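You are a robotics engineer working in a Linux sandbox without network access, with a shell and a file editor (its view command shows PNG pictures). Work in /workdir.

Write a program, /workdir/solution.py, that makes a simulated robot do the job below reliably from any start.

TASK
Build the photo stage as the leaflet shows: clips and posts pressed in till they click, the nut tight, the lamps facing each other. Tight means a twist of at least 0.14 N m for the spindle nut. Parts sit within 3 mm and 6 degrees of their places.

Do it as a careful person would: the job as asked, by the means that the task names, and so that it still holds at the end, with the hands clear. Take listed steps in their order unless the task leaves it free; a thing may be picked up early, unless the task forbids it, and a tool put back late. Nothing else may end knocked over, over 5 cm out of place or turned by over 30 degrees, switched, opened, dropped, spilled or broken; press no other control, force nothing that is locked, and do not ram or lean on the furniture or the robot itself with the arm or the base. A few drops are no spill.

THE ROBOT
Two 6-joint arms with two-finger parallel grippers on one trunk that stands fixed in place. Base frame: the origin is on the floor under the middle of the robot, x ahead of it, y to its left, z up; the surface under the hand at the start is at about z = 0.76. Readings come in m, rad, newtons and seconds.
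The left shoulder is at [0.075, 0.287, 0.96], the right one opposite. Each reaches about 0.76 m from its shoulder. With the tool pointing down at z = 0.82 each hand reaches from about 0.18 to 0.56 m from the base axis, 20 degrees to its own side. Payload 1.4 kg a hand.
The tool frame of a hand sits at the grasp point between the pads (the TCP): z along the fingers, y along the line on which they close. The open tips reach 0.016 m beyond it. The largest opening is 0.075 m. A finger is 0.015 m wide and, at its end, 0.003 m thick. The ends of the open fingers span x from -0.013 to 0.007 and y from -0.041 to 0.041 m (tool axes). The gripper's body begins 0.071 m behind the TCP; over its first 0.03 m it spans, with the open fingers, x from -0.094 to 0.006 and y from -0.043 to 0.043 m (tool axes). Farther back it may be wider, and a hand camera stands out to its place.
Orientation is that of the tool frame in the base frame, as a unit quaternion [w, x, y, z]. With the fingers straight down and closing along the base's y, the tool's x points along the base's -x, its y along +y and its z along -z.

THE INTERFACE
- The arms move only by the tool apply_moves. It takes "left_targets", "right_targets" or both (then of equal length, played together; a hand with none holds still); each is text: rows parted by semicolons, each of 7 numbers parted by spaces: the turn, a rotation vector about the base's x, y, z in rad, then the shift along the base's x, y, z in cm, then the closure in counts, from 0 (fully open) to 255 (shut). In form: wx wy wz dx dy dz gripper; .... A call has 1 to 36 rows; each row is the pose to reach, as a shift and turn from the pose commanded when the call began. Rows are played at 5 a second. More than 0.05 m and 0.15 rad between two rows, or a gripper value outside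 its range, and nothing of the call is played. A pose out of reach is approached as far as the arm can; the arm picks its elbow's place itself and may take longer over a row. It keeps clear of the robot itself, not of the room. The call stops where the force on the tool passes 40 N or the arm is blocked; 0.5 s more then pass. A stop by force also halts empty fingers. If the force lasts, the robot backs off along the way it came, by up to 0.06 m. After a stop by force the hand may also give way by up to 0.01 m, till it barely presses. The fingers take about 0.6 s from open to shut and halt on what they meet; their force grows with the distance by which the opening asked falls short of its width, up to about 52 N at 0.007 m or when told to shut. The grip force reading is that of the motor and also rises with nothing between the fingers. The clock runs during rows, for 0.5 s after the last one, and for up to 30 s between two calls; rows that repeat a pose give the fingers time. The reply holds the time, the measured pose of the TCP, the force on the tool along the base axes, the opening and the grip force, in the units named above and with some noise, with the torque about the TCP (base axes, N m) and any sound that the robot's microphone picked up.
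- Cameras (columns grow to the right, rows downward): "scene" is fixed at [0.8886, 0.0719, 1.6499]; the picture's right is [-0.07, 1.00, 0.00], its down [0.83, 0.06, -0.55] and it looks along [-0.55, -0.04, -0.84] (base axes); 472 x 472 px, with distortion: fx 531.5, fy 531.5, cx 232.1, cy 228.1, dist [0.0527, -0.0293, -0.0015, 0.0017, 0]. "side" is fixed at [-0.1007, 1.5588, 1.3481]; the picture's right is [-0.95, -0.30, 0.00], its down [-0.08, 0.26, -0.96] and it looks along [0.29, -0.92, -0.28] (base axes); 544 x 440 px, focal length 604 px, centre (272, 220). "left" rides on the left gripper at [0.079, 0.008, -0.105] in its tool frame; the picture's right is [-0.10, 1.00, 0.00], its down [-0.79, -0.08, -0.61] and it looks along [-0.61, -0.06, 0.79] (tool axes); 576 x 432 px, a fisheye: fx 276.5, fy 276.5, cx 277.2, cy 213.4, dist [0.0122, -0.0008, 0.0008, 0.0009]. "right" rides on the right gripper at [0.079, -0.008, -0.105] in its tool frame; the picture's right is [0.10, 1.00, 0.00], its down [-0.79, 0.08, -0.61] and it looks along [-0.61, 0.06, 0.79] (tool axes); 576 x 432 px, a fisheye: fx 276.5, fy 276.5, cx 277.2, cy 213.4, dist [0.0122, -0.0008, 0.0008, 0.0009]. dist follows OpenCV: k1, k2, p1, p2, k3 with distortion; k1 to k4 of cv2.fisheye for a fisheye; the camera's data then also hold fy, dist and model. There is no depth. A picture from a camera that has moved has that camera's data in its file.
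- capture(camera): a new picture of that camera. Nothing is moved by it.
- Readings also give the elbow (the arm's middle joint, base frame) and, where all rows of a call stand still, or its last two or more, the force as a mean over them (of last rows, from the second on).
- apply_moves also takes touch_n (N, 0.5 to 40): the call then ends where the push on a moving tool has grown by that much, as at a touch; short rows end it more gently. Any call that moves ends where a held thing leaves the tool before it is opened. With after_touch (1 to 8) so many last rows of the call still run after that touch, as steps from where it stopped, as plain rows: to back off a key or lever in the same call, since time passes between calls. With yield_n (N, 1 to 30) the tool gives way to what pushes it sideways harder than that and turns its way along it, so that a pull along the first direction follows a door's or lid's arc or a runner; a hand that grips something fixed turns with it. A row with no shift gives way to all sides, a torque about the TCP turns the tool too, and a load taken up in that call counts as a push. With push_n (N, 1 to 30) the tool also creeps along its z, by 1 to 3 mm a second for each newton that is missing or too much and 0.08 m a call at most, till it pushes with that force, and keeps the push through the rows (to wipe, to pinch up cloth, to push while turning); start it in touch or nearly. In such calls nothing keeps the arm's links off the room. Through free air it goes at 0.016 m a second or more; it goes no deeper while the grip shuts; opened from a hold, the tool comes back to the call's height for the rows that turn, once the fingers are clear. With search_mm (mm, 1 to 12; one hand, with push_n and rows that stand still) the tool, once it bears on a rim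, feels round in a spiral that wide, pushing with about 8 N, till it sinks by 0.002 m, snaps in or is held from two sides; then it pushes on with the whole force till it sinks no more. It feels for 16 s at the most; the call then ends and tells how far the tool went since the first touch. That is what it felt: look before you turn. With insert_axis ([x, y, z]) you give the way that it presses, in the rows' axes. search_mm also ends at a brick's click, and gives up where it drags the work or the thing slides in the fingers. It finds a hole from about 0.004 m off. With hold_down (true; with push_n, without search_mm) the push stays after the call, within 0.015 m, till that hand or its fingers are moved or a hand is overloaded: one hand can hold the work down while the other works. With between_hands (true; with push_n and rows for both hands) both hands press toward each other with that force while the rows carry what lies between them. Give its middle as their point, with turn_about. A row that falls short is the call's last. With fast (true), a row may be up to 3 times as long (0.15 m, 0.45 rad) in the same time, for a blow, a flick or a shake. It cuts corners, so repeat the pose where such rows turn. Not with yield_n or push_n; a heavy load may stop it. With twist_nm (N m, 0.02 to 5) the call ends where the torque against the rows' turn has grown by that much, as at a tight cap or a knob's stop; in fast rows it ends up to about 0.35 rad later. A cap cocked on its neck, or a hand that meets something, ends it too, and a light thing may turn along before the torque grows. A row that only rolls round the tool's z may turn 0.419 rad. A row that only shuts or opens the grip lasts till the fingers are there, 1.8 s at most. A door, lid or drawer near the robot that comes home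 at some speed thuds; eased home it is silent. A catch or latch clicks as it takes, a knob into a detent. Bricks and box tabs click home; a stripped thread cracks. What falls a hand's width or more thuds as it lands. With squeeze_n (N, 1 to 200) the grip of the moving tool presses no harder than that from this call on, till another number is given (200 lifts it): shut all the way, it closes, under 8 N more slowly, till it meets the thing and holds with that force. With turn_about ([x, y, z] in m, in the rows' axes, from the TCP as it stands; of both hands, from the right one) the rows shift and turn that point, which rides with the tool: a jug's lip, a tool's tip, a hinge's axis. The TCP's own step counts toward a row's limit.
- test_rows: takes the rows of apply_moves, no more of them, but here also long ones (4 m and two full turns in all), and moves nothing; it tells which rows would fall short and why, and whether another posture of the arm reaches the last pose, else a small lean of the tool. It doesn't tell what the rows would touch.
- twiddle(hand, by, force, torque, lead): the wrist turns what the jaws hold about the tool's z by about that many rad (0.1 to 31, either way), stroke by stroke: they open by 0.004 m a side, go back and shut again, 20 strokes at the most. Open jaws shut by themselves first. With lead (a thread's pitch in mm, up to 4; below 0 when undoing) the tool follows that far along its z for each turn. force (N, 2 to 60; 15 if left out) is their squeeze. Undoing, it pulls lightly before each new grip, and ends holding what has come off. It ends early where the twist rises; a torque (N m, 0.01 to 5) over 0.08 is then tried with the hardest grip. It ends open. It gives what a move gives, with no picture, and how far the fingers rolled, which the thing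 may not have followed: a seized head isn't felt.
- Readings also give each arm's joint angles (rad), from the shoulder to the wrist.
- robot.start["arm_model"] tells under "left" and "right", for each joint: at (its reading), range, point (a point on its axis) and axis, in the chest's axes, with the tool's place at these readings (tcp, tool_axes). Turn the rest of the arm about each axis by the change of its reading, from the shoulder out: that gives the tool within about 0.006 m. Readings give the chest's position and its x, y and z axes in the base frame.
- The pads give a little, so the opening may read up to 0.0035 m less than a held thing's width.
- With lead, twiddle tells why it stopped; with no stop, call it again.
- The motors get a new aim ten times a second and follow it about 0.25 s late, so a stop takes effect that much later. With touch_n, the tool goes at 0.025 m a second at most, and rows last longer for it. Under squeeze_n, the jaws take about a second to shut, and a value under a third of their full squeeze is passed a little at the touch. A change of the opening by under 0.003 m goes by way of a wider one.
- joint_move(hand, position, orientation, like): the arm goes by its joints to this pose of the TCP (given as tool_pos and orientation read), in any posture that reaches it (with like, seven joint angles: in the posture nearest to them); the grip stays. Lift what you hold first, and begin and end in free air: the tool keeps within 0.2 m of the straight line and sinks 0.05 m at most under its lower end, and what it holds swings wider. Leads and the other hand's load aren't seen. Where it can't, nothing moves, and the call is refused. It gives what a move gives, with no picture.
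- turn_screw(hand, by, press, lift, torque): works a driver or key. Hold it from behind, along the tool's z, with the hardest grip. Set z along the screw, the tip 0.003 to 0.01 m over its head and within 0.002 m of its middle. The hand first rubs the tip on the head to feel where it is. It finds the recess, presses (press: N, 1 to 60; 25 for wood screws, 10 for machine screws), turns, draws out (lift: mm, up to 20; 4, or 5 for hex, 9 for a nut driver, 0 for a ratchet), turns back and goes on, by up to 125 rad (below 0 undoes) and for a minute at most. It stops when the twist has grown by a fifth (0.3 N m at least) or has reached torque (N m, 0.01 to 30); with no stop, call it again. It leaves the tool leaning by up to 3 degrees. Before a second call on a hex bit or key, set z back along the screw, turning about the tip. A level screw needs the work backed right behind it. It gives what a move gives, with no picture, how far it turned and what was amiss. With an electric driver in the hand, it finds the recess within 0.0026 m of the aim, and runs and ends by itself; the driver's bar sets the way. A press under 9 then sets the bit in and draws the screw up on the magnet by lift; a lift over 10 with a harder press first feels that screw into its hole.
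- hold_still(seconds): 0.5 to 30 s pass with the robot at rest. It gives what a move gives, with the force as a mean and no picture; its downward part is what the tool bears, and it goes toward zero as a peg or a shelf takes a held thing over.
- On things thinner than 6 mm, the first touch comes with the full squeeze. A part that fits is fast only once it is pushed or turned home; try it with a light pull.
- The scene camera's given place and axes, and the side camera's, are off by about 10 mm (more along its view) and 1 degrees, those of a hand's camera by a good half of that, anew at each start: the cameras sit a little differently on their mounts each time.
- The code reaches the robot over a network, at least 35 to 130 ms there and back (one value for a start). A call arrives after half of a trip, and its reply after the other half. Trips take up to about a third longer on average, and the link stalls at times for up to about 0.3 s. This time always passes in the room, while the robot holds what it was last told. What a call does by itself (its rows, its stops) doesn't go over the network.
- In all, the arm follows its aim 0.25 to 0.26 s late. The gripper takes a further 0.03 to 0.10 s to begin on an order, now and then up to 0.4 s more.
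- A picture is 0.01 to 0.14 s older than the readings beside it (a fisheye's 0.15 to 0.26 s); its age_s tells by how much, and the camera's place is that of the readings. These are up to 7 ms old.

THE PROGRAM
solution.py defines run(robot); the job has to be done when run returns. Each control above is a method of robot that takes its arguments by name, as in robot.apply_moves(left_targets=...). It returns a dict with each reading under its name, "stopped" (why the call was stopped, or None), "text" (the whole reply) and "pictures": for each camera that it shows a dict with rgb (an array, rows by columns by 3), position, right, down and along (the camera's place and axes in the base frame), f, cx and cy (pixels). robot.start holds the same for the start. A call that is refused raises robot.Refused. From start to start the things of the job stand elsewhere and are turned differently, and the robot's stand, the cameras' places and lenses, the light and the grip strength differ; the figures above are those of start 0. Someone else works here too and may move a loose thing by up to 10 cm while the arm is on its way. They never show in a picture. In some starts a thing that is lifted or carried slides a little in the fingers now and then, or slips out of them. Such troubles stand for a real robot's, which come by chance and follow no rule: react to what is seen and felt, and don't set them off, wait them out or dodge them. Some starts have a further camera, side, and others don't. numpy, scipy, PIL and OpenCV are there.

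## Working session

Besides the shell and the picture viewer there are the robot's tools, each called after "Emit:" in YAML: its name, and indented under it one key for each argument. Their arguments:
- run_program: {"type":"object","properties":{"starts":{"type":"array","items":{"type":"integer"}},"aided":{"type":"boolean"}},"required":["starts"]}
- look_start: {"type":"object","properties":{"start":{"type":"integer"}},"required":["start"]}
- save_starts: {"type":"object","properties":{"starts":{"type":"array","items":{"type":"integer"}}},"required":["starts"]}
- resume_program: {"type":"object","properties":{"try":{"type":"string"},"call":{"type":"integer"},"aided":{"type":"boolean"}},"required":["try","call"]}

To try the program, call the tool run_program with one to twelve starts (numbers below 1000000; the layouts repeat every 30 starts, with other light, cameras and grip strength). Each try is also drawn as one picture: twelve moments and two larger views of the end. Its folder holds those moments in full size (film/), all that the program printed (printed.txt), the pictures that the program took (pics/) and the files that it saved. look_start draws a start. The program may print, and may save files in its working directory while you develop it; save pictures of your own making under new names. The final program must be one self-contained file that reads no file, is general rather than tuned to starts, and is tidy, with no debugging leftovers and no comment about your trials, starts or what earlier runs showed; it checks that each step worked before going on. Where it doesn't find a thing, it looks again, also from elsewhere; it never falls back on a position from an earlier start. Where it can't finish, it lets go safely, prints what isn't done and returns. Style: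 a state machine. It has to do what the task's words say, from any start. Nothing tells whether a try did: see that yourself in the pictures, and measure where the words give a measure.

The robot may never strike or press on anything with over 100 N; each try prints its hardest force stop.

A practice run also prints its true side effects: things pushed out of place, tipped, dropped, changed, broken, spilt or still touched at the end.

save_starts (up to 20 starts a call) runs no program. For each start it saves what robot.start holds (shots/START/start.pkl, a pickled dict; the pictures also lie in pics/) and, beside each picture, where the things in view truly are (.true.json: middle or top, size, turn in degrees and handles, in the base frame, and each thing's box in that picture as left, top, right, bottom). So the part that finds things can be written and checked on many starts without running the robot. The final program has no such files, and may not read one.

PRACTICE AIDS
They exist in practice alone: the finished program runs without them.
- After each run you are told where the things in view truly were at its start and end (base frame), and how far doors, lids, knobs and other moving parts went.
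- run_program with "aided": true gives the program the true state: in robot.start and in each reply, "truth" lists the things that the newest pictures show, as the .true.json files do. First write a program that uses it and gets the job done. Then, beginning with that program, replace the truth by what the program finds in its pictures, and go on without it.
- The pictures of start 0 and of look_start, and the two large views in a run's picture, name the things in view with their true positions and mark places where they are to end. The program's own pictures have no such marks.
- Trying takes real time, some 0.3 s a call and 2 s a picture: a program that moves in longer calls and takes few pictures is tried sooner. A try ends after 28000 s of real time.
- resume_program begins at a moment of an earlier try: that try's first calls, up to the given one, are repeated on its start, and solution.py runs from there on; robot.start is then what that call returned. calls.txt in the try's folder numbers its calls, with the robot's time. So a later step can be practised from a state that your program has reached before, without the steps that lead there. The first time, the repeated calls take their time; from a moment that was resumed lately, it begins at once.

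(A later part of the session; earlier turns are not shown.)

```bash
cd /workdir/src; cat kin.py cam.py fit.py parts.py
```

```text
import collections
import copy
import functools
import itertools

import numpy as np
import cv2
from scipy.spatial import ConvexHull
from scipy.spatial.distance import cdist
from scipy.spatial.transform import Rotation

HANDS = ('left', 'right')
SIDE = {'left': 1.0, 'right': -1.0}
OTHER = {'left': 'right', 'right': 'left'}
UP = np.array([0.0, 0.0, 1.0])
DOWN = np.diag([-1.0, 1.0, -1.0])


# ---------------------------------------------------------------- geometry

def rot(v):
    return cv2.Rodrigues(np.asarray(v, float))[0]


def rotvec(R):
    v = np.array([R[2, 1] - R[1, 2], R[0, 2] - R[2, 0], R[1, 0] - R[0, 1]]) / 2
    sin, cos = np.sqrt(v @ v), (R[0, 0] + R[1, 1] + R[2, 2] - 1) / 2
    if cos < -0.9:
        return Rotation.from_matrix(R).as_rotvec()
    return v * (np.arctan2(sin, cos) / sin if sin > 1e-9 else 1.0)


def rx(a):
    c, s = np.cos(a), np.sin(a)
    return np.array([[1, 0, 0], [0, c, -s], [0, s, c]])


def ry(a):
    c, s = np.cos(a), np.sin(a)
    return np.array([[c, 0, s], [0, 1, 0], [-s, 0, c]])


def rz(a):
    c, s = np.cos(a), np.sin(a)
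    return np.array([[c, -s, 0], [s, c, 0], [0, 0, 1]])


def pose(R=None, p=(0, 0, 0)):
    T = np.eye(4)
    if R is not None:
        T[:3, :3] = R
    T[:3, 3] = p
    return T


def inv(T):
    return pose(T[:3, :3].T, -T[:3, :3].T @ T[:3, 3])


def apply(T, pts):
    return np.asarray(pts, float) @ T[:3, :3].T + T[:3, 3]


def shifted(T, d):
    return pose(T[:3, :3], T[:3, 3] + d)


def unit(v):
    v = np.asarray(v, float)
    return v / (np.linalg.norm(v, axis=-1, keepdims=True) + 1e-12)


def wrap(a, period=2 * np.pi):
    return (a + period / 2) % period - period / 2


def gap(A, B):
    """Distance and angle between two poses."""
    return np.linalg.norm(A[:3, 3] - B[:3, 3]), np.linalg.norm(rotvec(A[:3, :3] @ B[:3, :3].T))


def nudged(T, e):
    """A pose turned about its own origin by e[:3] and shifted by e[3:]."""
    return pose(rot(e[:3]) @ T[:3, :3], T[:3, 3] + e[3:])


def offset(A, B):
    """The nudge that takes pose B to pose A."""
    return np.r_[rotvec(A[:3, :3] @ B[:3, :3].T), A[:3, 3] - B[:3, 3]]


def spread(tilt, turn, level, height):
    """A covariance of nudges from standard deviations in degrees and mm."""
    return np.diag(np.r_[np.radians([tilt, tilt, turn]), np.array([level, level, height]) / 1000] ** 2)


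def about(cov, lever):
    """A covariance of nudges about some point, as seen at another that lies by the lever from it."""
    A = np.eye(6)
    A[3:, :3] = np.cross(np.eye(3), lever).T
    return A @ cov @ A.T


def heading_of(T):
    return np.arctan2(T[1, 0], T[0, 0])


def between(A, B, s):
    return pose(rot(s * rotvec(B[:3, :3] @ A[:3, :3].T)) @ A[:3, :3], (1 - s) * A[:3, 3] + s * B[:3, 3])


# ---------------------------------------------------------------- arm kinematics
# Joint angles are kept as turns about the base's own axes, the same for both arms:
# shoulder yaw, three pitches, wrist swing, wrist roll.

UPPER, FORE, FORE_RISE = 0.264, np.hypot(0.245, 0.06), np.arctan2(0.06, 0.245)
WRIST_DROP, TCP_AT = 0.074, np.array([0.044, 0.0, 0.1663])
Q_LOW = np.array([-2.5, -1.53, 0.035, -1.535, -1.535, -2.059])
Q_HIGH = np.array([2.5, 2.05, 3.05, 1.535, 1.535, 2.059])


def shoulder(hand):
    return np.array([0.06, 0.3 * SIDE[hand], 0.96])


def joints_of(hand, read):
    s = SIDE[hand]
    return np.array([-s * read[0], read[1], read[3], read[4], s * (read[5] - np.pi / 2), s * read[6]])


def chain(hand, q):
    """Points on the joint axes, the axes and the tool pose."""
    R1 = rz(q[0])
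    p1 = shoulder(hand)
    p2 = p1 + 0.02 * R1[:, 0]
    p3 = p2 + R1 @ ry(q[1]) @ [0, 0, UPPER]
    p4 = p3 + R1 @ ry(q[1] + q[2] - np.pi / 2 - FORE_RISE) @ [FORE, 0, 0]
    R4 = R1 @ ry(q[1] + q[2] + q[3] - np.pi)
    p5 = p4 - WRIST_DROP * R4[:, 2]
    R5 = R4 @ rx(q[4])
    R = R5 @ rz(q[5]) @ DOWN
    points = np.array([p1, p2, p3, p4, p5, p5])
    axes = np.array([UP, R1[:, 1], R1[:, 1], R1[:, 1], R4[:, 0], R5[:, 2]])
    return points, axes, pose(R, p5 + R @ TCP_AT)


def forward(hand, q):
    return chain(hand, q)[2]


def jacobian(hand, q, at=None):
    """Turn and shift of the tool (or of a point that rides with it) for each joint."""
    points, axes, T = chain(hand, q)
    return np.vstack([axes.T, np.cross(axes, (T[:3, 3] if at is None else at) - points).T])


def weight_torque(hand, q):
    """Roughly what the links' weight does to each joint, in N m."""
    P, axes, T = chain(hand, q)
    links = [(1, 1.2, (P[1] + P[2]) / 2), (2, 1.0, (P[2] + P[3]) / 2), (3, 0.45, (P[3] + P[4]) / 2),
             (5, 1.0, apply(T, [-0.035, 0, -0.1]))]
    return sum(9.81 * mass * (np.arange(6) <= last) * (axes * np.cross(UP, centre - P)).sum(1)
               for last, mass, centre in links)


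def inverse(hand, T):
    """Joint angles for a tool pose, or None where the arm is too short."""
    w = T[:3, 3] - T[:3, :3] @ TCP_AT - shoulder(hand)
    yaw = np.arctan2(w[1], w[0])
    M = rz(-yaw) @ T[:3, :3] @ DOWN
    swing = -np.arcsin(np.clip(M[1, 2], -1, 1))
    pitch, roll = np.arctan2(M[0, 2], M[2, 2]), np.arctan2(M[1, 0], M[1, 1])
    r = np.hypot(w[0], w[1]) + WRIST_DROP * np.sin(pitch) - 0.02
    z = w[2] + WRIST_DROP * np.cos(pitch)
    c = (r * r + z * z - UPPER ** 2 - FORE ** 2) / (2 * UPPER * FORE)
    if abs(c) > 1:
        return None
    bend = np.arccos(c)
    q2 = np.arctan2(r, z) - np.arctan2(FORE * np.sin(bend), UPPER + FORE * c)
    q3 = bend + FORE_RISE
    return np.array([yaw, q2, q3, wrap(pitch + np.pi - q2 - q3), swing, roll])


def leeway(q):
    """How far (rad) the arm is from its joint ends and from being stretched out."""
    if q is None:
        return -1.0
    return min((q - Q_LOW).min(), (Q_HIGH - q).min(), 0.5 * (q[2] - FORE_RISE - 0.15))


def read_pose(reply, hand):
    w, x, y, z = reply[hand + '_orientation']
    return pose(Rotation.from_quat([x, y, z, w]).as_matrix(), reply[hand + '_tool_pos'])


def tool_pose(p, heading, lean):
    """Fingers down with their back to the heading, then leant out along it."""
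    return pose(rz(heading) @ ry(-lean) @ DOWN, p)


# ---------------------------------------------------------------- pictures

class View:
    """A picture with its lens; T is the camera's pose (x right, y down, z along)."""

    def __init__(self, pic):
        self.rgb = np.asarray(pic['rgb'])
        self.h, self.w = self.rgb.shape[:2]
        u, _, vt = np.linalg.svd(np.array([pic['right'], pic['down'], pic['along']], float).T)
        self.T = pose(u @ vt, pic['position'])
        self.f = np.array([pic['f'], pic.get('fy', pic['f'])], float)
        self.c = np.array([pic['cx'], pic['cy']], float)
        self.fisheye = pic.get('model') == 'fisheye'
        self.k = np.array(pic.get('dist', np.zeros(5)), float)
        self.img, self.tints = self.rgb.astype(np.float32), {}

    def lens(self, P):
        """Pixels of points given in the camera's own frame."""
        if self.fisheye:
            r = np.hypot(P[..., 0], P[..., 1]) + 1e-12
            a = np.arctan2(r, P[..., 2])
            k, a2 = self.k, a * a
            s = a * (1 + a2 * (k[0] + a2 * (k[1] + a2 * (k[2] + a2 * k[3])))) / r
            return P[..., :2] * s[..., None] * self.f + self.c
        xy = np.clip(P[..., :2] / np.maximum(P[..., 2:], 1e-3), -1.3, 1.3)
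        x, y, k = xy[..., 0], xy[..., 1], self.k
        r2 = x * x + y * y
        s = 1 + r2 * (k[0] + r2 * (k[1] + r2 * k[4]))
        xd = x * s + 2 * k[2] * x * y + k[3] * (r2 + 2 * x * x)
        yd = y * s + 2 * k[3] * x * y + k[2] * (r2 + 2 * y * y)
        return np.stack([xd, yd], -1) * self.f + self.c

    def project(self, P, T=None):
        return self.lens(apply(inv(self.T if T is None else T), P))

    def bearing(self, uv):
        """Unit rays of pixels in the camera's own frame."""
        xy = (np.asarray(uv, float) - self.c) / self.f
        if self.fisheye:
            d = np.linalg.norm(xy, axis=-1) + 1e-12
            a, k = d, self.k
            for _ in range(4):
                a2 = a * a
                a = d / (1 + a2 * (k[0] + a2 * (k[1] + a2 * (k[2] + a2 * k[3]))))
            return np.concatenate([xy * (np.sin(a) / d)[..., None], np.cos(a)[..., None]], -1)
        P = np.concatenate([xy, np.ones_like(xy[..., :1])], -1)
        for _ in range(4):
            P[..., :2] += xy - (self.lens(P) - self.c) / self.f
        return unit(P)

    def on_level(self, uv, z, T):
        d = self.bearing(uv) @ T[:3, :3].T
        return T[:3, 3] + d * ((z - T[2, 3]) / np.minimum(d[..., 2:], -1e-3))

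    def inside(self, uv, border=3):
        ok = (uv[..., 0] > border) & (uv[..., 0] < self.w - 1 - border)
        ok &= (uv[..., 1] > border) & (uv[..., 1] < self.h - 1 - border)
        if self.fisheye:
            ok &= np.linalg.norm(uv - self.c, axis=-1) < 282 - border
        return ok

    def sample(self, uv, img=None):
        uv = np.asarray(uv, np.float32)
        flat = uv.reshape(-1, 1, 2) if uv.ndim != 3 else uv
        out = cv2.remap(self.img if img is None else img, flat, None, cv2.INTER_LINEAR,
                        borderMode=cv2.BORDER_REPLICATE)
        return out.reshape(uv.shape[:-1] + out.shape[2:])


# ---------------------------------------------------------------- shapes and their outlines

# name: (usual colour, direction in colour space that tells it from an unknown ground)
PAINTS = {
    'white': ((215, 208, 195), (1, 1, 1)), 'black': ((12, 10, 8), (-1, -1, -1)),
    'finger': ((38, 34, 30), (-1, -1, -1)), 'plate': ((85, 82, 80), None),
    'steel': ((140, 135, 128), None), 'slate': ((55, 56, 62), None), 'wood': ((170, 125, 75), None),
    'yellow': ((190, 155, 20), (1, 1, -2)), 'brass': ((150, 115, 40), (1, 0.6, -1.6)),
    'red': ((175, 35, 25), (2, -1, -1)), 'orange': ((215, 100, 20), (1, -0.2, -0.8)),
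    'blue': ((40, 75, 160), (-1, -0.3, 1.3)), 'green': ((30, 95, 35), (-1, 2, -1)),
    'lens': ((150, 125, 75), None), 'board': ((105, 103, 98), None), 'bore': ((90, 70, 30), None),
}
# name: (lowest hue, highest hue, least saturation)
TINTS = {'yellow': (39, 60, 0.5), 'brass': (33, 54, 0.35), 'wood': (24, 43, 0.28), 'orange': (15, 35, 0.62),
         'red': (-10, 14, 0.48), 'blue': (200, 240, 0.24), 'green': (90, 150, 0.33)}
PAINT_NAMES = list(PAINTS)
PAINT_RGB = np.array([p[0] for p in PAINTS.values()], float)
BORE = PAINT_NAMES.index('bore')
PAINT_AXIS = unit([p[1] or (0, 0, 0) for p in PAINTS.values()])


class Hull:
    """A convex solid; lengths are given in mm."""

    def __init__(self, paint, corners, edges=()):
        self.paint = PAINT_NAMES.index(paint)
        self.corners = np.array(corners, float) / 1000
        self.planes = np.unique(ConvexHull(self.corners).equations.round(7), axis=0)
        self.edges = edges
        self.middle = (self.corners.min(0) + self.corners.max(0)) / 2
        self.size = np.linalg.norm(self.corners - self.middle, axis=1).max()
        self.thick = np.ptp(self.corners, axis=0).min() > 0.0005

    def hit(self, o, d):
        n, off = self.planes[:, :3], self.planes[:, 3]
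        slope = d @ n.T
        t = -(o @ n.T + off) / np.where(np.abs(slope) < 1e-12, 1e-12, slope)
        enter = np.where(slope < 0, t, -np.inf)
        near, far = enter.max(1), np.where(slope >= 0, t, np.inf).min(1)
        return np.where((near < far) & (near > 0), near, np.inf), n[enter.argmax(1)]

    def lines(self, eye, step):
        return [segment(self.corners[a], self.corners[b], step) for a, b in self.edges]

    def depth(self, P):
        return (P @ self.planes[:, :3].T + self.planes[:, 3]).max(-1)


class Disc:
    """An upright cylinder; lengths are given in mm."""

    def __init__(self, paint, r, z0, z1, at=(0, 0)):
        self.paint = PAINT_NAMES.index(paint)
        self.r, self.z0, self.z1, self.at = r / 1000, z0 / 1000, z1 / 1000, np.array(at) / 1000
        self.middle = np.r_[self.at, (self.z0 + self.z1) / 2]
        self.size = np.hypot(self.r, (self.z1 - self.z0) / 2)
        self.thick = self.z1 - self.z0 > 0.0005

    def hit(self, o, d):
        c = o[:2] - self.at
        a, b = (d[:, :2] ** 2).sum(1) + 1e-12, d[:, :2] @ c
        disc = b * b - a * (c @ c - self.r ** 2)
        root = np.sqrt(np.maximum(disc, 0))
        dz = np.where(np.abs(d[:, 2]) < 1e-12, 1e-12, d[:, 2])
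        t0, t1 = (self.z0 - o[2]) / dz, (self.z1 - o[2]) / dz
        wall, cap = (-b - root) / a, np.minimum(t0, t1)
        near, far = np.maximum(wall, cap), np.minimum((-b + root) / a, np.maximum(t0, t1))
        n = np.zeros_like(d)
        n[:, :2] = (c + d[:, :2] * near[:, None]) / self.r * (wall > cap)[:, None]
        n[:, 2] = -np.sign(dz) * (wall <= cap)
        return np.where((disc > 0) & (near < far) & (near > 0), near, np.inf), n

    def lines(self, eye, step):
        a = np.linspace(0, 2 * np.pi, max(12, int(2 * np.pi * self.r / step)), endpoint=False)
        ring, along = np.c_[np.cos(a), np.sin(a), 0 * a], np.c_[-np.sin(a), np.cos(a), 0 * a]
        out = [(ring * self.r + np.r_[self.at, self.z1], along)]
        if self.z1 - self.z0 > 0.001:
            out.append((ring * self.r + np.r_[self.at, self.z0], along))
            c = eye[:2] - self.at
            if np.linalg.norm(c) > self.r:
                for s in (-1, 1):
                    b = np.arctan2(c[1], c[0]) + s * np.arccos(self.r / np.linalg.norm(c))
                    p = self.at + self.r * np.array([np.cos(b), np.sin(b)])
                    out.append(segment(np.r_[p, self.z0], np.r_[p, self.z1], step))
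        return out

    def depth(self, P):
        side = np.linalg.norm(P[..., :2] - self.at, axis=-1) - self.r
        return np.maximum(side, np.maximum(self.z0 - P[..., 2], P[..., 2] - self.z1))


def segment(a, b, step):
    length = np.linalg.norm(b - a)
    n = int(length / step + 0.3)
    s = (np.arange(n) + 1.0) / (n + 1)
    return a + s[:, None] * (b - a), np.tile((b - a) / length, (n, 1))


def box(paint, xs, ys, zs, drawn=True):
    corners = [(x, y, z) for z in zs for y in ys for x in xs]
    edges = [(a, a + k) for a in range(8) for k in (1, 2, 4) if not a & k]
    thin = [k for k, v in zip((1, 2, 4), (xs, ys, zs)) if abs(v[1] - v[0]) < 1]
    edges = [(a, b) for a, b in edges if all(a & b & k for k in thin)]
    return Hull(paint, corners, edges if drawn else ())


def prism(paint, profile, xs):
    """A convex profile in y and z, drawn out along x."""
    n = len(profile)
    edges = [(i + k, (i + 1) % n + k) for i in range(n) for k in (0, n)] + [(i, i + n) for i in range(n)]
    return Hull(paint, [(x, y, z) for x in xs for y, z in profile], edges)


def skin(solids):
    """Points along the edges of a shape."""
    P = [line[0] for s in solids if s.thick for line in s.lines(np.array([1.0, 0, 0]), 0.006)]
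    return np.concatenate(P + [s.corners for s in solids if isinstance(s, Hull)])


def cast(bodies, eye, rays):
    """Distance, paint, normal and body of what the rays meet first; a body is (solids, pose)."""
    n = len(rays)
    dist, paint, normal, which = np.full(n, np.inf), np.full(n, -1), np.zeros((n, 3)), np.full(n, -1)
< truncated lines 393-424 >
...   dist, paint, normal, which = (v.reshape((4, len(uv)) + v.shape[1:])
                                      for v in cast([(solids, T)] + list(others), cam[:3, 3], rays))
        seen = (dist[:2].min(0) > reach - 0.0045) & (which[:2] == 0).any(0)
        seen &= ~((which[2:] > 0) & (dist[2:] < reach - 0.002)).any(0)
        turn = (normal[0] * normal[1]).sum(1)
        with np.errstate(invalid='ignore'):
            crease = (paint[0] == paint[1]) & ((turn < 0.6) | (np.abs(dist[0] - dist[1]) > 0.005) & (turn < 0.9))
        a, b = paint[0], paint[1]
        both = (a >= 0) & (b >= 0)
        contrast = PAINT_RGB[b] - PAINT_RGB[a]
        lone = PAINT_AXIS[b] * (b >= 0)[:, None] - PAINT_AXIS[a] * (a >= 0)[:, None]
        sure = both & (np.linalg.norm(contrast, axis=1) > 110)
        vague = (a == BORE) | (b == BORE)
        self.axis = np.where(sure[:, None], unit(contrast), unit(lone)) * ~vague[:, None]
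        self.weight = np.where(crease | vague, 0.4, 1.0)
        if self.paint in TINTS:
            self.side = np.diff(1.0 * (paint[2:] == solids[0].paint), axis=0)[0] * ~vague
        self.keep(seen & (crease | (a != b)))
        if len(self.P) > limit:
            self.keep(np.linspace(0, len(self.P) - 1, limit).astype(int))

    def keep(self, k):
        self.P, self.D, self.axis, self.weight, self.side = (v[k] for v in (self.P, self.D, self.axis, self.weight, self.side))

    def at(self, T):
        """Pixels and picture normals of the points."""
        M = inv(self.cam) @ T
        uv = self.view.lens(apply(M, self.P))
        d = unit(self.view.lens(apply(M, self.P + 1e-4 * self.D)) - uv)
        return uv, np.c_[-d[:, 1], d[:, 0]]

    def slopes(self, T):
        """Pixel shifts for a turn about the shape's origin and for a shift."""
        uv = self.at(T)[0]
        return np.stack([(self.view.project(apply(nudged(T, e), self.P), self.cam) - uv) / 1e-5
                         for e in np.eye(6) * 1e-5], -1)

    def strength(self, g):
        """How well colour gradients (..., point, colour) agree with the expected steps."""
        signed = np.abs(self.axis).sum(1) > 0
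        return np.where(signed, (g * self.axis).sum(-1), 0.8 * np.linalg.norm(g, axis=-1))

    def filling(self, at, n):
        """How well the shape's colour lies within the points (..., point, pixel) and not beyond them, up to 1."""
        if not self.side.any():
            return 0.0
        inner, outer = (self.view.sample(at + k * n, tint(self.view, self.paint)) for k in (2.5, -2.5))
        return (inner - outer) @ self.side / np.abs(self.side).sum()


def tint(view, paint):
    """How much each pixel is of a paint's colour, from 0 to 1."""
    if paint not in view.tints:
        hue, sat, level = cv2.split(cv2.cvtColor(cv2.GaussianBlur(view.img, (0, 0), 0.7) / 255, cv2.COLOR_RGB2HSV))
        if paint == 'white':
            parts = (0.38 - sat) / 0.1, (level / np.percentile(level, 98) - 0.62) / 0.15
        elif paint == 'grey':
            parts = (0.45 - sat) / 0.12, (0.95 - level / np.percentile(level, 98)) / 0.15
        else:
            low, high, least = TINTS[paint]
            parts = (((high - low) / 2 - np.abs(wrap(hue - (low + high) / 2, 360))) / 5 + 0.5,
                     (sat - least) / 0.15 + 0.5, (level - 0.08) / 0.08)
        view.tints[paint] = np.prod(np.clip(parts, 0, 1), axis=0).astype(np.float32)
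    return view.tints[paint]


def gradients(view):
    if not hasattr(view, 'slope'):
        smooth = cv2.GaussianBlur(view.img, (0, 0), 0.8)
        level = cv2.GaussianBlur(view.img.max(2), (0, 0), 2.0)[..., None] + 20
        view.slope = [cv2.Sobel(smooth, cv2.CV_32F, dx, 1 - dx) / (8 * level) for dx in (1, 0)]
    return view.slope


def edge_score(s):
    return np.maximum(s / (np.abs(s) + 0.05), -0.2)


def sweep(line, T, cov, tries=2500):
    """The pose within the spread at which the outline lies best on the picture's edges, and its score."""
    few = copy.copy(line)
    few.keep(np.linspace(0, len(line.P) - 1, min(len(line.P), 140)).astype(int))
    uv, n = few.at(T)
    J = few.slopes(T)
    w, V = np.linalg.eigh(cov)
    root = V * np.sqrt(np.maximum(w, 0))
    A = J @ root
    w, V = np.linalg.eigh(np.einsum('nia,nib->ab', A, A) / len(uv))
    pixels, V = np.sqrt(np.maximum(w[::-1][:4], 1e-9)), V[:, ::-1][:, :4]
    pitch = 1.3
    while np.prod(2 * np.floor(2.5 * pixels / pitch) + 1) > tries:
        pitch *= 1.08
    axes = [np.arange(-k, k + 1) * pitch / p for p, k in zip(pixels, np.floor(2.5 * pixels / pitch))]
    grid = np.stack(np.meshgrid(*axes), -1).reshape(-1, 4)
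    steps = grid @ (root @ V).T
    at = uv + np.einsum('nia,ka->kni', J, steps)
    gx, gy = (line.view.sample(at, g) for g in gradients(line.view))
    score = edge_score(few.strength(gx * n[:, :1] + gy * n[:, 1:])) @ few.weight / few.weight.sum()
    score += 0.7 * few.filling(at, n)
    best = np.argmax(score - 0.006 * (grid ** 2).sum(1))
    return nudged(T, steps[best]), score[best]


def find_edges(line, T, reach):
    """Along each normal: the offset of the nearest fitting edge, and its strength."""
    uv, n = line.at(T)
    t = np.arange(-reach - 2.0, reach + 2.01, 0.5)
    at = uv + t[:, None, None] * n
    side = np.c_[n[:, 1], -n[:, 0]] * 0.8
    profile = sum(line.view.sample(at + k * side) for k in (-1, 0, 1)) / 3
    g = (profile[3:-1] - profile[1:-3]) * 0.34 + (profile[4:] - profile[:-4]) * 0.33
    s = line.strength(g) / (profile.max(2).mean(0) + 20)
    t = t[2:-2]
    peak = (s[1:-1] >= s[:-2]) & (s[1:-1] > s[2:])
    k = 1 + np.argmax(np.where(peak, s[1:-1], 0) * np.exp(-0.5 * (t[1:-1, None] / (0.7 * reach)) ** 2), axis=0)
    i = np.arange(len(uv))
    a, b, c = s[k - 1, i], s[k, i], s[k + 1, i]
    found = peak[k - 1, i] & (b > 0.012)
    return t[k] + np.clip(0.25 * (a - c) / np.minimum(a - 2 * b + c, -1e-9), -0.5, 0.5), b * found


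class Match:
    """A fitted pose, the information that the picture gave on it, and how well the outline is borne out."""

    def __init__(self, T, info=None, quality=0.0, count=0, score=0.0, line=None):
        self.T, self.quality, self.count, self.score, self.line = T, quality, count, score, line
        self.info = np.zeros((6, 6)) if info is None else info
        self.pull = np.zeros(6)


def fit(view, cam, solids, T0, cov, others=(), start=None, search=True, outline=Outline):
    """Fits a shape's outline to a picture, beginning at T0 with the spread cov."""
    T = T0 if start is None else start
    prior = np.linalg.inv(cov + 1e-12 * np.eye(6))
    line = outline(view, cam, solids, T, others)
    if len(line.P) < 10:
        return Match(T)
    if search:
        T = sweep(line, T, cov)[0]
    for i, reach in enumerate((4, 3, 3, 2, 2, 2)):
        if i in (0, 3):
            line = outline(view, cam, solids, T, others)
            if len(line.P) < 10:
                return Match(T)
        d, s = find_edges(line, T, reach)
        J = np.einsum('ni,nia->na', line.at(T)[1], line.slopes(T))
        base = line.weight * np.minimum(s / 0.08, 1) / 0.35 ** 2 / np.sqrt(max(1, len(d) / 12))
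        e, away = np.zeros(6), offset(T, T0)
        for _ in range(5):
            w = base / (1 + ((d - J @ e) / (0.3 * reach)) ** 2) ** 2
            info = (J * w[:, None]).T @ J
            e = np.linalg.solve(info + prior, J.T @ (w * d) - prior @ away)
        T = nudged(T, e)
    left = d - J @ e
    good = (s > 0.02) & (np.abs(left) < 1.0)
    match = Match(T, info, good @ line.weight / line.weight.sum(), int(good.sum()),
                  (edge_score(s) * np.exp(-0.5 * (left / 0.8) ** 2)) @ line.weight / line.weight.sum(), line)
    match.score += 0.7 * line.filling(*line.at(T))
    match.pull = J.T @ (w * left) + info @ offset(T, T0)
    return match


# ---------------------------------------------------------------- the gripper

@functools.lru_cache(None)
def finger_solids(width):
    """The fingers and the gripper's body in the tool frame; the width is in mm."""
    side = [(6.3, 0, 16), (-6, 0, 16), (6.3, 2.6, 16), (-6, 2.6, 16), (6.3, 8.5, -14), (6.3, 2, -50),
            (6.3, 25, -50), (6.3, 26, -70), (6.3, 4, -70), (-75, 4, -62), (-75, 20, -70)]
    fingers = [Hull('finger', [(x, s * (width / 2 + y), z) for x, y, z in side]) for s in (-1, 1)]
    return fingers + [box('finger', (-94, 8), (-46, 46), (-170, -68), drawn=False)]


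class FingerOutline(Outline):
    """The edges of the fingers, which the hand's own camera always sees from the same side."""
    EDGES = [((-15.9, 0, 4), (-46.1, 1.93, -30), 1, 16), ((6.2, 3.14, 13), (6.05, 5.94, -2), -1, 9),
             ((6.33, 8.57, -14), (6.3, 21.14, -44), -1, 18), ((6.3, 1, 15.65), (6.3, 2, 15.65), -1, 3)]

    def __init__(self, view, cam, width, T, others=()):
        P, D = [], []
        for s in (-1, 1):
            for a, b, way, n in self.EDGES:
                a, b = (np.array(v) / 1000 * [1, s, 1] + [0, s * width / 2, 0] for v in (a, b))
                P.append(np.linspace(a, b, n))
                D.append(np.tile(unit(b - a) * way * s, (n, 1)))
        self.P, self.D = np.concatenate(P), np.concatenate(D)
        self.axis, self.weight = np.tile(unit([1, 1, 1]), (len(self.P), 1)), np.ones(len(self.P))
        self.view, self.cam, self.side = view, cam, np.zeros(len(self.P))


# ---------------------------------------------------------------- the kit
# Shapes are in mm. A part's frame lies in the middle of its underside, z up; a lamp shines along its x.
# The frames of the base and the board lie in the middle of their tops, x to the back, y to the left.

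TABLE, BOARD, BASE_TOP = 0.760, 0.766, 0.788
SPINDLE = (-12, 0)
POST_SOCKETS = ((-45, 100), (-45, -100))
CLIP_SOCKETS = ((65.7, 55.9), (65.7, -55.9))


def base_solids():
    solids = [box('plate', (-84.5, 84.5), (-119.2, 119.2), (-22, 0)), Disc('steel', 3.8, 0, 36.6, SPINDLE)]
    for (px, py), (x, y) in zip(POST_SOCKETS, CLIP_SOCKETS):
        solids += [Disc('white', 9.36, 0, 0.05, (px, py)), Disc('black', 5.18, 0, 0.1, (px, py)),
                   box('white', (x - 9.69, x + 9.69), (y - 12.48, y + 12.48), (0, 0.05)),
                   box('black', (x - 5.05, x + 5.05), (y - 8.29, y + 8.29), (0, 0.1))]
    return solids


def board_solids():
    leaflet = [(x, y, z) for y in (-220, 220) for x, z in ((245, -6), (385, 260), (400, -6))]
    return [box('board', (-160, 160), (-320, 320), (-6, 0)), box('wood', (8, 62), (-293, -165), (0, 14)),
            box('wood', (90, 134), (-308, -150), (0, 16)), box('wood', (-35, 145), (279, 307), (0, 16)),
            Hull('white', leaflet)]


def clip_solids():
    jaws = [prism('yellow', [(1.84 * s, 16.8), (10 * s, 16.8), (10 * s, 34), (3.7 * s, 34), (1.84 * s, 28)], (-12, 12))
            for s in (-1, 1)]
    return [box('yellow', (-12, 12), (-10, 10), (11, 16.8)), box('yellow', (-8, 8), (-5, 5), (0, 11))] + jaws


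def lamp_solids():
    solids = [box('slate', (-18, 11), (-23, 23), (0, 36)), box('slate', (11, 18), (-23, 23), (0, 2.9)),
              box('lens', (11, 11.1), (-15, 15), (5, 33.2)), Disc('black', 4.28, -0.05, 0)]
    for s in (-1, 1):
        solids += [box('slate', (11, 16.15), (20.1 * s, 23 * s), (2.9, 36)),
                   box('slate', (16.15, 18), (14.6 * s, 23 * s), (2.9, 36))]
    return solids


def filter_solids(paint):
    return [box(paint, (-1.65, 1.65), (-19.1, 19.1), (0, 37.4)), box(paint, (-4.83, 4.83), (-18.7, 18.7), (37.4, 51))]


class Hold:
    """Where pads may go on a part: the point between them, the axis they close along and the width there,
    how far beyond the TCP that point lies, the lowest level for a fingertip, and a cost."""

    def __init__(self, point, axis, width, depth=8, floor=None, cost=0.0):
        self.point, self.axis, self.cost = np.array(point) / 1000, axis, cost
        self.width, self.depth, self.floor = width / 1000, depth / 1000, None if floor is None else floor / 1000


class Kind:
    """A sort of thing: its shape, in how many turns about z it is the same, its holds, and the ways it can lie."""

    def __init__(self, solids, turns=1, holds=(), rests=()):
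        self.solids, self.holds, self.round = solids, holds, turns > 4
        self.turns = [pose(rz(2 * np.pi * i / turns)) for i in range(turns)]
        self.skin = skin(solids)
        self.middle = (self.skin.min(0) + self.skin.max(0)) / 2
        self.size = np.linalg.norm(self.skin - self.middle, axis=1).max()
        self.rests = [pose(R, -R @ self.middle * [1, 1, 0] - UP * (self.skin @ R[2]).min()) for R in rests]


UPRIGHT, ON_SIDE, ON_FACE, ON_HEAD = np.eye(3), rx(np.pi / 2), ry(np.pi / 2), rx(np.pi)
FILTER_HOLDS = [Hold((0, 0, 45), 'x', 9.66, 9), Hold((0, 0, 45), 'y', 37.4, 9, cost=0.3),
                Hold((0, 11, 45), 'x', 9.66, 10, cost=0.5), Hold((0, -11, 45), 'x', 9.66, 10, cost=0.5),
                Hold((0, 0, 14), 'y', 38.2, 14, cost=1.0)]
KINDS = {
    'base': Kind(base_solids()),
    'board': Kind(board_solids()),
    'ring': Kind([Disc('steel', 26, 0, 10), Disc('blue', 21.2, 10, 10.03), Disc('white', 12.1, 10, 10.06),
                  Disc('black', 4.9, 10, 10.09)], 24, [Hold((0, 0, 0), 'y', 52, 12.5, 0.3)], [UPRIGHT]),
    'platter': Kind([Disc('white', 60, 0, 5), Disc('white', 18, 5, 17), Disc('black', 4.45, 17, 17.05)], 24,
                    [Hold((0, 0, 0), 'y', 36, 12, 5.3)], [UPRIGHT]),
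    'nut': Kind([Disc('brass', 13, 0, 12), Disc('bore', 4.5, 12, 12.05)], 24, [Hold((0, 0, 0), 'y', 26, 12, 0.3)],
                [UPRIGHT]),
    'plinth': Kind([Disc('red', 27, 0, 33), Disc('black', 18.4, -0.05, 0)], 24, [Hold((0, 0, 20), 'y', 54, 7)],
                   [UPRIGHT, ON_HEAD]),
    'post': Kind([Disc('steel', 7, 13, 73.3), Disc('steel', 5, 0, 13), Disc('steel', 3.9, 73.3, 85)], 24,
                 [Hold((0, 0, 50), 'y', 14, 6), Hold((0, 0, 65), 'y', 14, 7, cost=0.2),
                  Hold((0, 0, 35), 'y', 14, 7, cost=0.1), Hold((0, 0, 43), 'y', 14, 14, cost=1.0)], [ON_FACE]),
    'clip': Kind(clip_solids(), 2,
                 [Hold((0, 0, 26), 'x', 24, 8), Hold((0, 0, 26), 'y', 20, 8, cost=0.2),
                  Hold((0, 0, 27), 'x', 24, 12, cost=0.4), Hold((0, 0, 27), 'y', 20, 12, cost=0.5),
                  Hold((0, 0, 16), 'x', 24, 12, cost=0.6), Hold((0, 0, 16), 'y', 20, 12, cost=0.6),
                  Hold((0, 0, 17), 'z', 34, 12, cost=0.9)], [UPRIGHT, ON_SIDE, ON_FACE, ON_HEAD]),
    'lamp': Kind(lamp_solids(), 1, [Hold((-2, 0, 21), 'y', 46, 6), Hold((-4, 0, 18), 'z', 36, 8, cost=1.0),
                                    Hold((0, 17, 22), 'x', 36, 7, cost=1.0), Hold((0, -17, 22), 'x', 36, 7, cost=1.0)],
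                 [UPRIGHT, ON_SIDE, ON_SIDE.T, ON_FACE, ON_FACE.T, ON_HEAD]),
    'orange': Kind(filter_solids('orange'), 2, FILTER_HOLDS, [ry(1.49)]),
    'blue': Kind(filter_solids('blue'), 2, FILTER_HOLDS, [ry(1.49)]),
    'backdrop': Kind([box('green', (-85, 85), (-1.5, 1.5), (0, 120))], 2,
                     [Hold((x, 0, 103), 'y', 3, 4, cost=abs(x) / 100) for x in (0, -35, 35, -68, 68)]),
}
```

```bash
cd /workdir/src; cat arm.py world.py
```

```text
# ---------------------------------------------------------------- driving a soft arm
# A joint moves only once its aim leads it by its friction, which grows with its load.
# Tables of friction hold the lead (rad) for turning ahead, then for turning back.

FRICTION = np.array([[7, 6, 6, 19, 16, 15.5], [7.3, 9, 8, 18, 16.5, 15.5]]) / 1000
FRICTION_PER_NM = np.array([[0, 1.9, 1.9, 3, 0, 0], [0, 2.7, 2.7, 8, 0, 0]]) / 1000
STIFFNESS = np.array([80.0, 80.0, 80.0, 10.0, 10.0, 10.0])
EASY = np.array([0.7, 0.0, 0.0, 0.6, 0.7, 0.7])
OPENING, EMPTY = 0.075, 0.0005


class Trouble(Exception):
    """A step that did not work out."""


class Arm:
    """Sends joint aims as rows, and leads each joint by as much as its friction holds it back."""

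    def __init__(self, robot, hand):
        self.robot, self.hand = robot, hand
        self.friction = FRICTION.copy()
        self.grip, self.aim, self.heard, self.mate = 0, None, [], None
        self.read(robot.start, True)

    def band(self, q):
        return self.friction + FRICTION_PER_NM * np.abs(weight_torque(self.hand, q))

    def read(self, reply, stopped=False):
        """Takes in the readings; a stop sets the commanded pose to about where the hand is."""
        hand = self.hand
        q = joints_of(hand, reply[hand + '_joint angles'])
        weights = np.r_[[0.4] * 3, [4.0] * 3][:, None]
        J = jacobian(hand, q) * weights
        miss = offset(read_pose(reply, hand), forward(hand, q)) * weights[:, 0]
        self.q = q + np.linalg.solve(J.T @ J + np.eye(6), J.T @ miss)
        if stopped:
            self.aim = self.q
        self.width = reply[hand + '_width']
        self.reply = reply
        lag, (ahead, back) = self.aim - self.q, self.band(self.q)
        self.play = np.clip(lag / np.array([0.005, 0.025, 0.02, 0.02, 0.012, 0.012]), -1, 1)
        self.strain = lag - np.clip(lag, -1.2 * back, 1.2 * ahead)
        self.load = weight_torque(hand, self.q) - STIFFNESS * self.strain

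    def anchor(self):
        """Makes the commanded pose known by asking for the present one."""
        T = forward(self.hand, self.q)
        x, y, z, w = Rotation.from_matrix(T[:3, :3]).as_quat()
        try:
            reply = self.robot.joint_move(hand=self.hand, position=T[:3, 3].tolist(), orientation=[w, x, y, z])
        except self.robot.Refused:
            return
        self.aim = self.q
        self.take_in(reply, bool(reply['stopped']))

    def take_in(self, reply, stopped):
        self.heard += [reply['heard']] if reply.get('heard') else []
        self.read(reply, stopped)
        self.mate.read(reply, stopped)

    def send(self, aims, grip=None, **options):
        """Plays joint aims, one a row; tells whether they ran to their end."""
        self.grip = self.grip if grip is None else grip
        steps, last = [], self.aim
        for aim in aims:
            aim = np.clip(aim, Q_LOW, Q_HIGH)
            aim[2] = max(aim[2], FORE_RISE + 0.1)
            far, turn = gap(forward(self.hand, last), forward(self.hand, aim))
            n = int(max(far / 0.04, turn / 0.13)) + 1
            steps += [last + (aim - last) * (i + 1) / n for i in range(n)]
            last = aim
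        for i in range(0, len(steps), 36):
            start = forward(self.hand, self.aim)
            rows = [offset(forward(self.hand, q), start) * [1, 1, 1, 100, 100, 100] for q in steps[i:i + 36]]
            text = ';'.join(' '.join('%.6f' % v for v in row) + ' %d' % self.grip for row in rows)
            reply = self.robot.apply_moves(**{self.hand + '_targets': text}, **options)
            self.aim = steps[i:i + 36][-1]
            self.take_in(reply, bool(reply['stopped']))
            if reply['stopped'] or any('out of reach' in key for key in reply):
                self.anchor()
                self.mate.anchor()
                return False
        return True

    def lead(self, goals):
        """The aims that bring the joints through these angles."""
        at, aim, aims = self.q, self.aim - self.strain, []
        for goal in goals:
            moves, (ahead, back) = np.abs(goal - at) > 0.0006, self.band(goal)
            aim = np.where(moves, goal + np.where(goal > at, ahead, -back), aim)
            at = np.where(moves, goal, at)
            aims.append(aim)
        return aims

    def note_friction(self, side, joints, gain):
        """Learns from the lag at which joints have come to rest."""
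        lag = (self.aim - self.q) * (1 - 2 * side)
        self.friction[side] += gain * joints * np.clip(lag - self.band(self.q)[side], -0.008, 0.008)
        self.friction = np.clip(self.friction, FRICTION - [0.004, *[0.008] * 5], FRICTION + 0.008)

    def follow(self, goals, grip=None):
        """Goes through joint angles in free air."""
        way, aims = goals[-1] - ([self.q] + goals)[max(0, len(goals) - 5)], self.lead(goals)
        if not self.send(aims + aims[-1:], grip):
            return False
        for side in (0, 1):
            self.note_friction(side, way * (1 - 2 * side) > 0.012, 0.15)
        return True

    def easy_aim(self, q):
        """The aim at which the joints rest at q well within their friction, their play always to the same side."""
        ahead, back = self.band(q)
        return q + (ahead - back) / 2 + EASY * (ahead + back) / 2

    def ease(self):
        """Takes all strain off the joints."""
        n = 2 + int(np.abs(self.strain).max() / 0.04)
        goal = self.easy_aim(self.q)
        return self.send([self.aim + (goal - self.aim) * (i + 1) / n for i in range(n)])

    def swing(self, goal, joints):
        """Brings some joints to their goals with a short run-up, always from the same side; the others rest."""
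        goal = np.where(joints, goal, self.q)
        (ahead, back), rest = self.band(goal), self.easy_aim(goal)
        run = np.array([0.006, 0.008, 0.008, 0.012, 0.012, 0.012])
        start = np.minimum(goal - run, self.q)
        first = np.where(start < self.q, start - back, self.aim)
        aims = [first, first] + [goal + ahead - (goal - start) * s for s in (0.8, 0.35, 0.08, 0, 0)]
        if not self.send([np.where(joints, aim, rest) for aim in aims]):
            return False
        self.note_friction(0, joints, 0.25)
        return self.send([self.easy_aim(self.q)])

    def dip(self, angle, pace):
        """Turns the shoulder's pitch alone, which takes the hand down (or up) on an arc."""
        ahead, back = self.band(self.q)[:, 1]
        n = int(abs(angle) / pace) + 2
        aims = np.tile(self.aim, (n + 2, 1))
        aims[:, 1] = self.q[1] + (ahead if angle > 0 else -back) + angle * np.minimum(np.arange(n + 2) / n, 1)
        return self.send(list(aims))

    def rest(self, rows=2):
        return self.send([self.aim] * rows)

    def open_to(self, width):
        self.send([self.aim] * 2, counts(width))
        for _ in range(2):
            if self.width < width - 0.004:
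                self.rest()

    def shut(self, force):
        self.send([self.aim] * 6, 255, squeeze_n=force)
        for _ in range(3):
            width = self.width
            self.rest(1)
            if abs(self.width - width) < 0.0005:
                break

    def clicked(self):
        return any(word in sound for sound in self.heard for word in ('snap', 'click'))


def counts(width):
    return int(round(255 * np.clip(1 - width / OPENING, 0, 1)))


# ---------------------------------------------------------------- what is known of the arms and the things
# One Kalman filter holds each arm's errors and each thing's pose. An arm's errors are: joint offsets,
# give under load, play, shift and tilt of its foot, the camera's mount, and a rest that changes as it moves.

OFFSETS, GIVE, PLAY, FOOT, MOUNT, REST = (slice(a, b) for a, b in zip((0, 6, 12, 18, 23, 29), (6, 12, 18, 23, 29, 35)))
ARM_ERRORS = np.r_[[0] * 6, 1, 2, 2, 7, 7, 7, -3, -1.6, -0.5, -2, -3.3, -4.6, [0] * 17] / 1000
ARM_SPREAD = np.r_[[35] * 6, 1, 1.5, 1.5, 4, 4, 4, [2] * 6, 15, 15, 8, 8, 8, 6, 6, 6, 5, 5, 5,
                   2.5, 2.5, 2.5, 0.6, 0.6, 0.6] / 1000


def camera_mount(hand):
    s = SIDE[hand]
    u, _, vt = np.linalg.svd(np.array([[-0.0975 * s, 0.9952, 0], [-0.7868, -0.0770 * s, -0.6123],
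                                       [-0.6093, -0.0597 * s, 0.7907]]).T)
    return pose(u @ vt, [0.079, 0.0077 * s, -0.1046])


MOUNTS = {hand: camera_mount(hand) for hand in HANDS}


class Thing:
    """A thing of some kind; T is its pose on its parent, which is the room (None), a hand or another thing."""

    def __init__(self, name, k):
        self.name, self.kind, self.k, self.solids = name, KINDS[name], k, KINDS[name].solids
        self.parent, self.T, self.found = None, np.eye(4), False


class World:
    def __init__(self, arms):
        self.arms, self.things = arms, []
        self.k = {hand: np.arange(35) + 35 * i for i, hand in enumerate(HANDS)}
        self.errors = {hand: ARM_ERRORS.copy() for hand in HANDS}
        self.P = np.diag(np.tile(ARM_SPREAD, 2) ** 2)
        self.seen_at = {hand: arms[hand].q for hand in HANDS}

    def add(self, name):
        n = len(self.P)
        self.P = np.pad(self.P, (0, 6))
        self.things.append(Thing(name, np.arange(n, n + 6)))
        return self.things[-1]

    def put(self, thing, parent, T, cov):
        """Notes where a thing is, and forgets what was known of its pose."""
        thing.parent, thing.T, thing.found = parent, T, True
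        self.P[thing.k], self.P[:, thing.k] = 0, 0
        self.P[np.ix_(thing.k, thing.k)] = cov

    def loosen(self, thing, cov):
        self.P[np.ix_(thing.k, thing.k)] += cov

    def foot(self, hand, x):
        return nudged(pose(None, shoulder(hand)), np.r_[x[FOOT][:2], 0, x[FOOT][2:]]) @ pose(None, -shoulder(hand))

    def tool(self, hand, e=0):
        """The true pose of a tool, as far as it is known; e is added to the arm's errors."""
        arm, x = self.arms[hand], self.errors[hand] + e
        angles = arm.q + x[OFFSETS] + x[GIVE] * arm.load + x[PLAY] * arm.play
        return nudged(self.foot(hand, x) @ forward(hand, angles), x[REST])

    def rough_tool(self, hand, q):
        x = self.errors[hand]
        return self.foot(hand, x) @ forward(hand, q + x[OFFSETS])

    def joints_for(self, hand, T, exact=True):
        """The readings at which a tool truly has the pose T, or None."""
        x = self.errors[hand]
        angles = inverse(hand, inv(self.foot(hand, x)) @ nudged(T, -x[REST]))
        if angles is None:
            return None
        q = angles - x[OFFSETS]
        return q - x[GIVE] * weight_torque(hand, q) - x[PLAY] * self.arms[hand].play if exact else q

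    def pose(self, who, e=None):
        """Pose in the room of a hand or a thing; e is added to the state."""
        if who is None:
            return np.eye(4)
        if who in HANDS:
            return self.tool(who, 0 if e is None else e[self.k[who]])
        return self.pose(who.parent, e) @ (who.T if e is None else nudged(who.T, e[who.k]))

    def mount(self, hand, e=None):
        return nudged(MOUNTS[hand], self.errors[hand][MOUNT] + (0 if e is None else e[self.k[hand][MOUNT]]))

    def camera(self, hand, e=None):
        return self.pose(hand, e) @ self.mount(hand, e)

    def states_of(self, who):
        return [] if who is None else list(self.k[who]) if who in HANDS else list(who.k) + self.states_of(who.parent)

    def slopes(self, function, *whom):
        """How a pose, given as a function of the state, moves with the states of hands and things."""
        H, T = np.zeros((6, len(self.P))), function(None)
        for k in set(sum((self.states_of(who) for who in whom), [])):
            e = np.zeros(len(self.P))
            e[k] = 1e-5
            H[:, k] = offset(function(e), T) / 1e-5
        return H

    def sight(self, hand, thing):
        """How a thing would seem to move before a hand's camera with the states."""
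        cam = self.camera(hand)
        return self.slopes(lambda e: cam @ inv(self.camera(hand, e)) @ self.pose(thing, e), hand, thing)

    def age(self):
        """Lets each arm's rest error fade with the way that the arm has gone."""
        for hand, arm in self.arms.items():
            keep, k = np.exp(-np.linalg.norm(arm.q - self.seen_at[hand]) / 0.6), self.k[hand][REST]
            self.errors[hand][REST] *= keep
            self.P[k] *= keep
            self.P[:, k] *= keep
            self.P[k, k] += (1 - keep ** 2) * ARM_SPREAD[REST] ** 2
            self.seen_at[hand] = arm.q

    def learn(self, H, info, pull, noise):
        """Takes in a measurement of H times the state, given by its information and its pull."""
        damp = np.linalg.inv(np.eye(len(info)) + info @ noise)
        info, pull = damp @ info, damp @ pull
        cross = self.P @ H.T
        gain = cross @ np.linalg.inv(np.eye(len(info)) + info @ H @ cross)
        e = gain @ pull
        self.P -= gain @ info @ cross.T
        self.P = (self.P + self.P.T) / 2
        for hand in HANDS:
            self.errors[hand] += e[self.k[hand]]
        for thing in self.things:
            thing.T = nudged(thing.T, e[thing.k])

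    def bodies(self, but=None):
        """All that could hide a thing from a camera."""
        hands = [(finger_solids(round(arm.width * 1000)), self.pose(hand)) for hand, arm in self.arms.items()]
        return hands + [(t.solids, self.pose(t)) for t in self.things if t.found and t is not but]

    def match(self, view, thing, start=None, search=True, move=None):
        """Fits a thing's outline to a picture near where it is thought to be; move is a spread that it may have gone by."""
        H = self.sight(view.hand, thing)
        cov = 2 * H @ self.P @ H.T + spread(0.3, 0.3, 0.4, 0.4)
        if move is not None:
            cov += H[:, thing.k] @ move @ H[:, thing.k].T
        match = fit(view, self.camera(view.hand), thing.solids, self.pose(thing), cov, self.bodies(thing),
                    start, search)
        match.H = H
        return match

    def believe(self, view, thing, match):
        """Takes in a match; blur makes a thing's size, and so its distance, the less sure the smaller it is."""
        ray = match.T[:3, 3] - self.camera(view.hand)[:3, 3]
        pixels = np.ptp(match.line.at(match.T)[0], axis=0).max() / 2 + 1
        noise = np.diag(np.r_[[0.1 / pixels] * 3, [0.1 * np.linalg.norm(ray) / view.f[0]] * 3] ** 2)
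        noise[3:, 3:] += np.outer(ray, ray) * (0.25 / pixels) ** 2
        self.learn(match.H, match.info, match.pull, noise)

    def note_height(self, thing, host, miss):
        """Takes in that a held thing, by its touch, is higher over its host than thought."""
        H = self.slopes(lambda e: inv(self.pose(host, e)) @ self.pose(thing, e), thing, host)[5:]
        info = np.array([[1 / 0.001 ** 2]])
        self.learn(H, info, info[0] * miss, np.zeros((1, 1)))

    def check_mount(self, view):
        """Learns how a camera sits from the open fingers in its picture."""
        hand = view.hand
        cam = self.mount(hand)
        H = self.slopes(lambda e: cam @ inv(self.mount(hand, e)), hand)
        match = fit(view, cam, self.arms[hand].width, np.eye(4), 2 * H @ self.P @ H.T + spread(0.1, 0.1, 0.3, 0.3),
                    outline=FingerOutline)
        if match.quality > 0.8:
            self.learn(H, match.info, match.pull, spread(0.05, 0.05, 0.1, 0.1))
        return match.quality > 0.8
```

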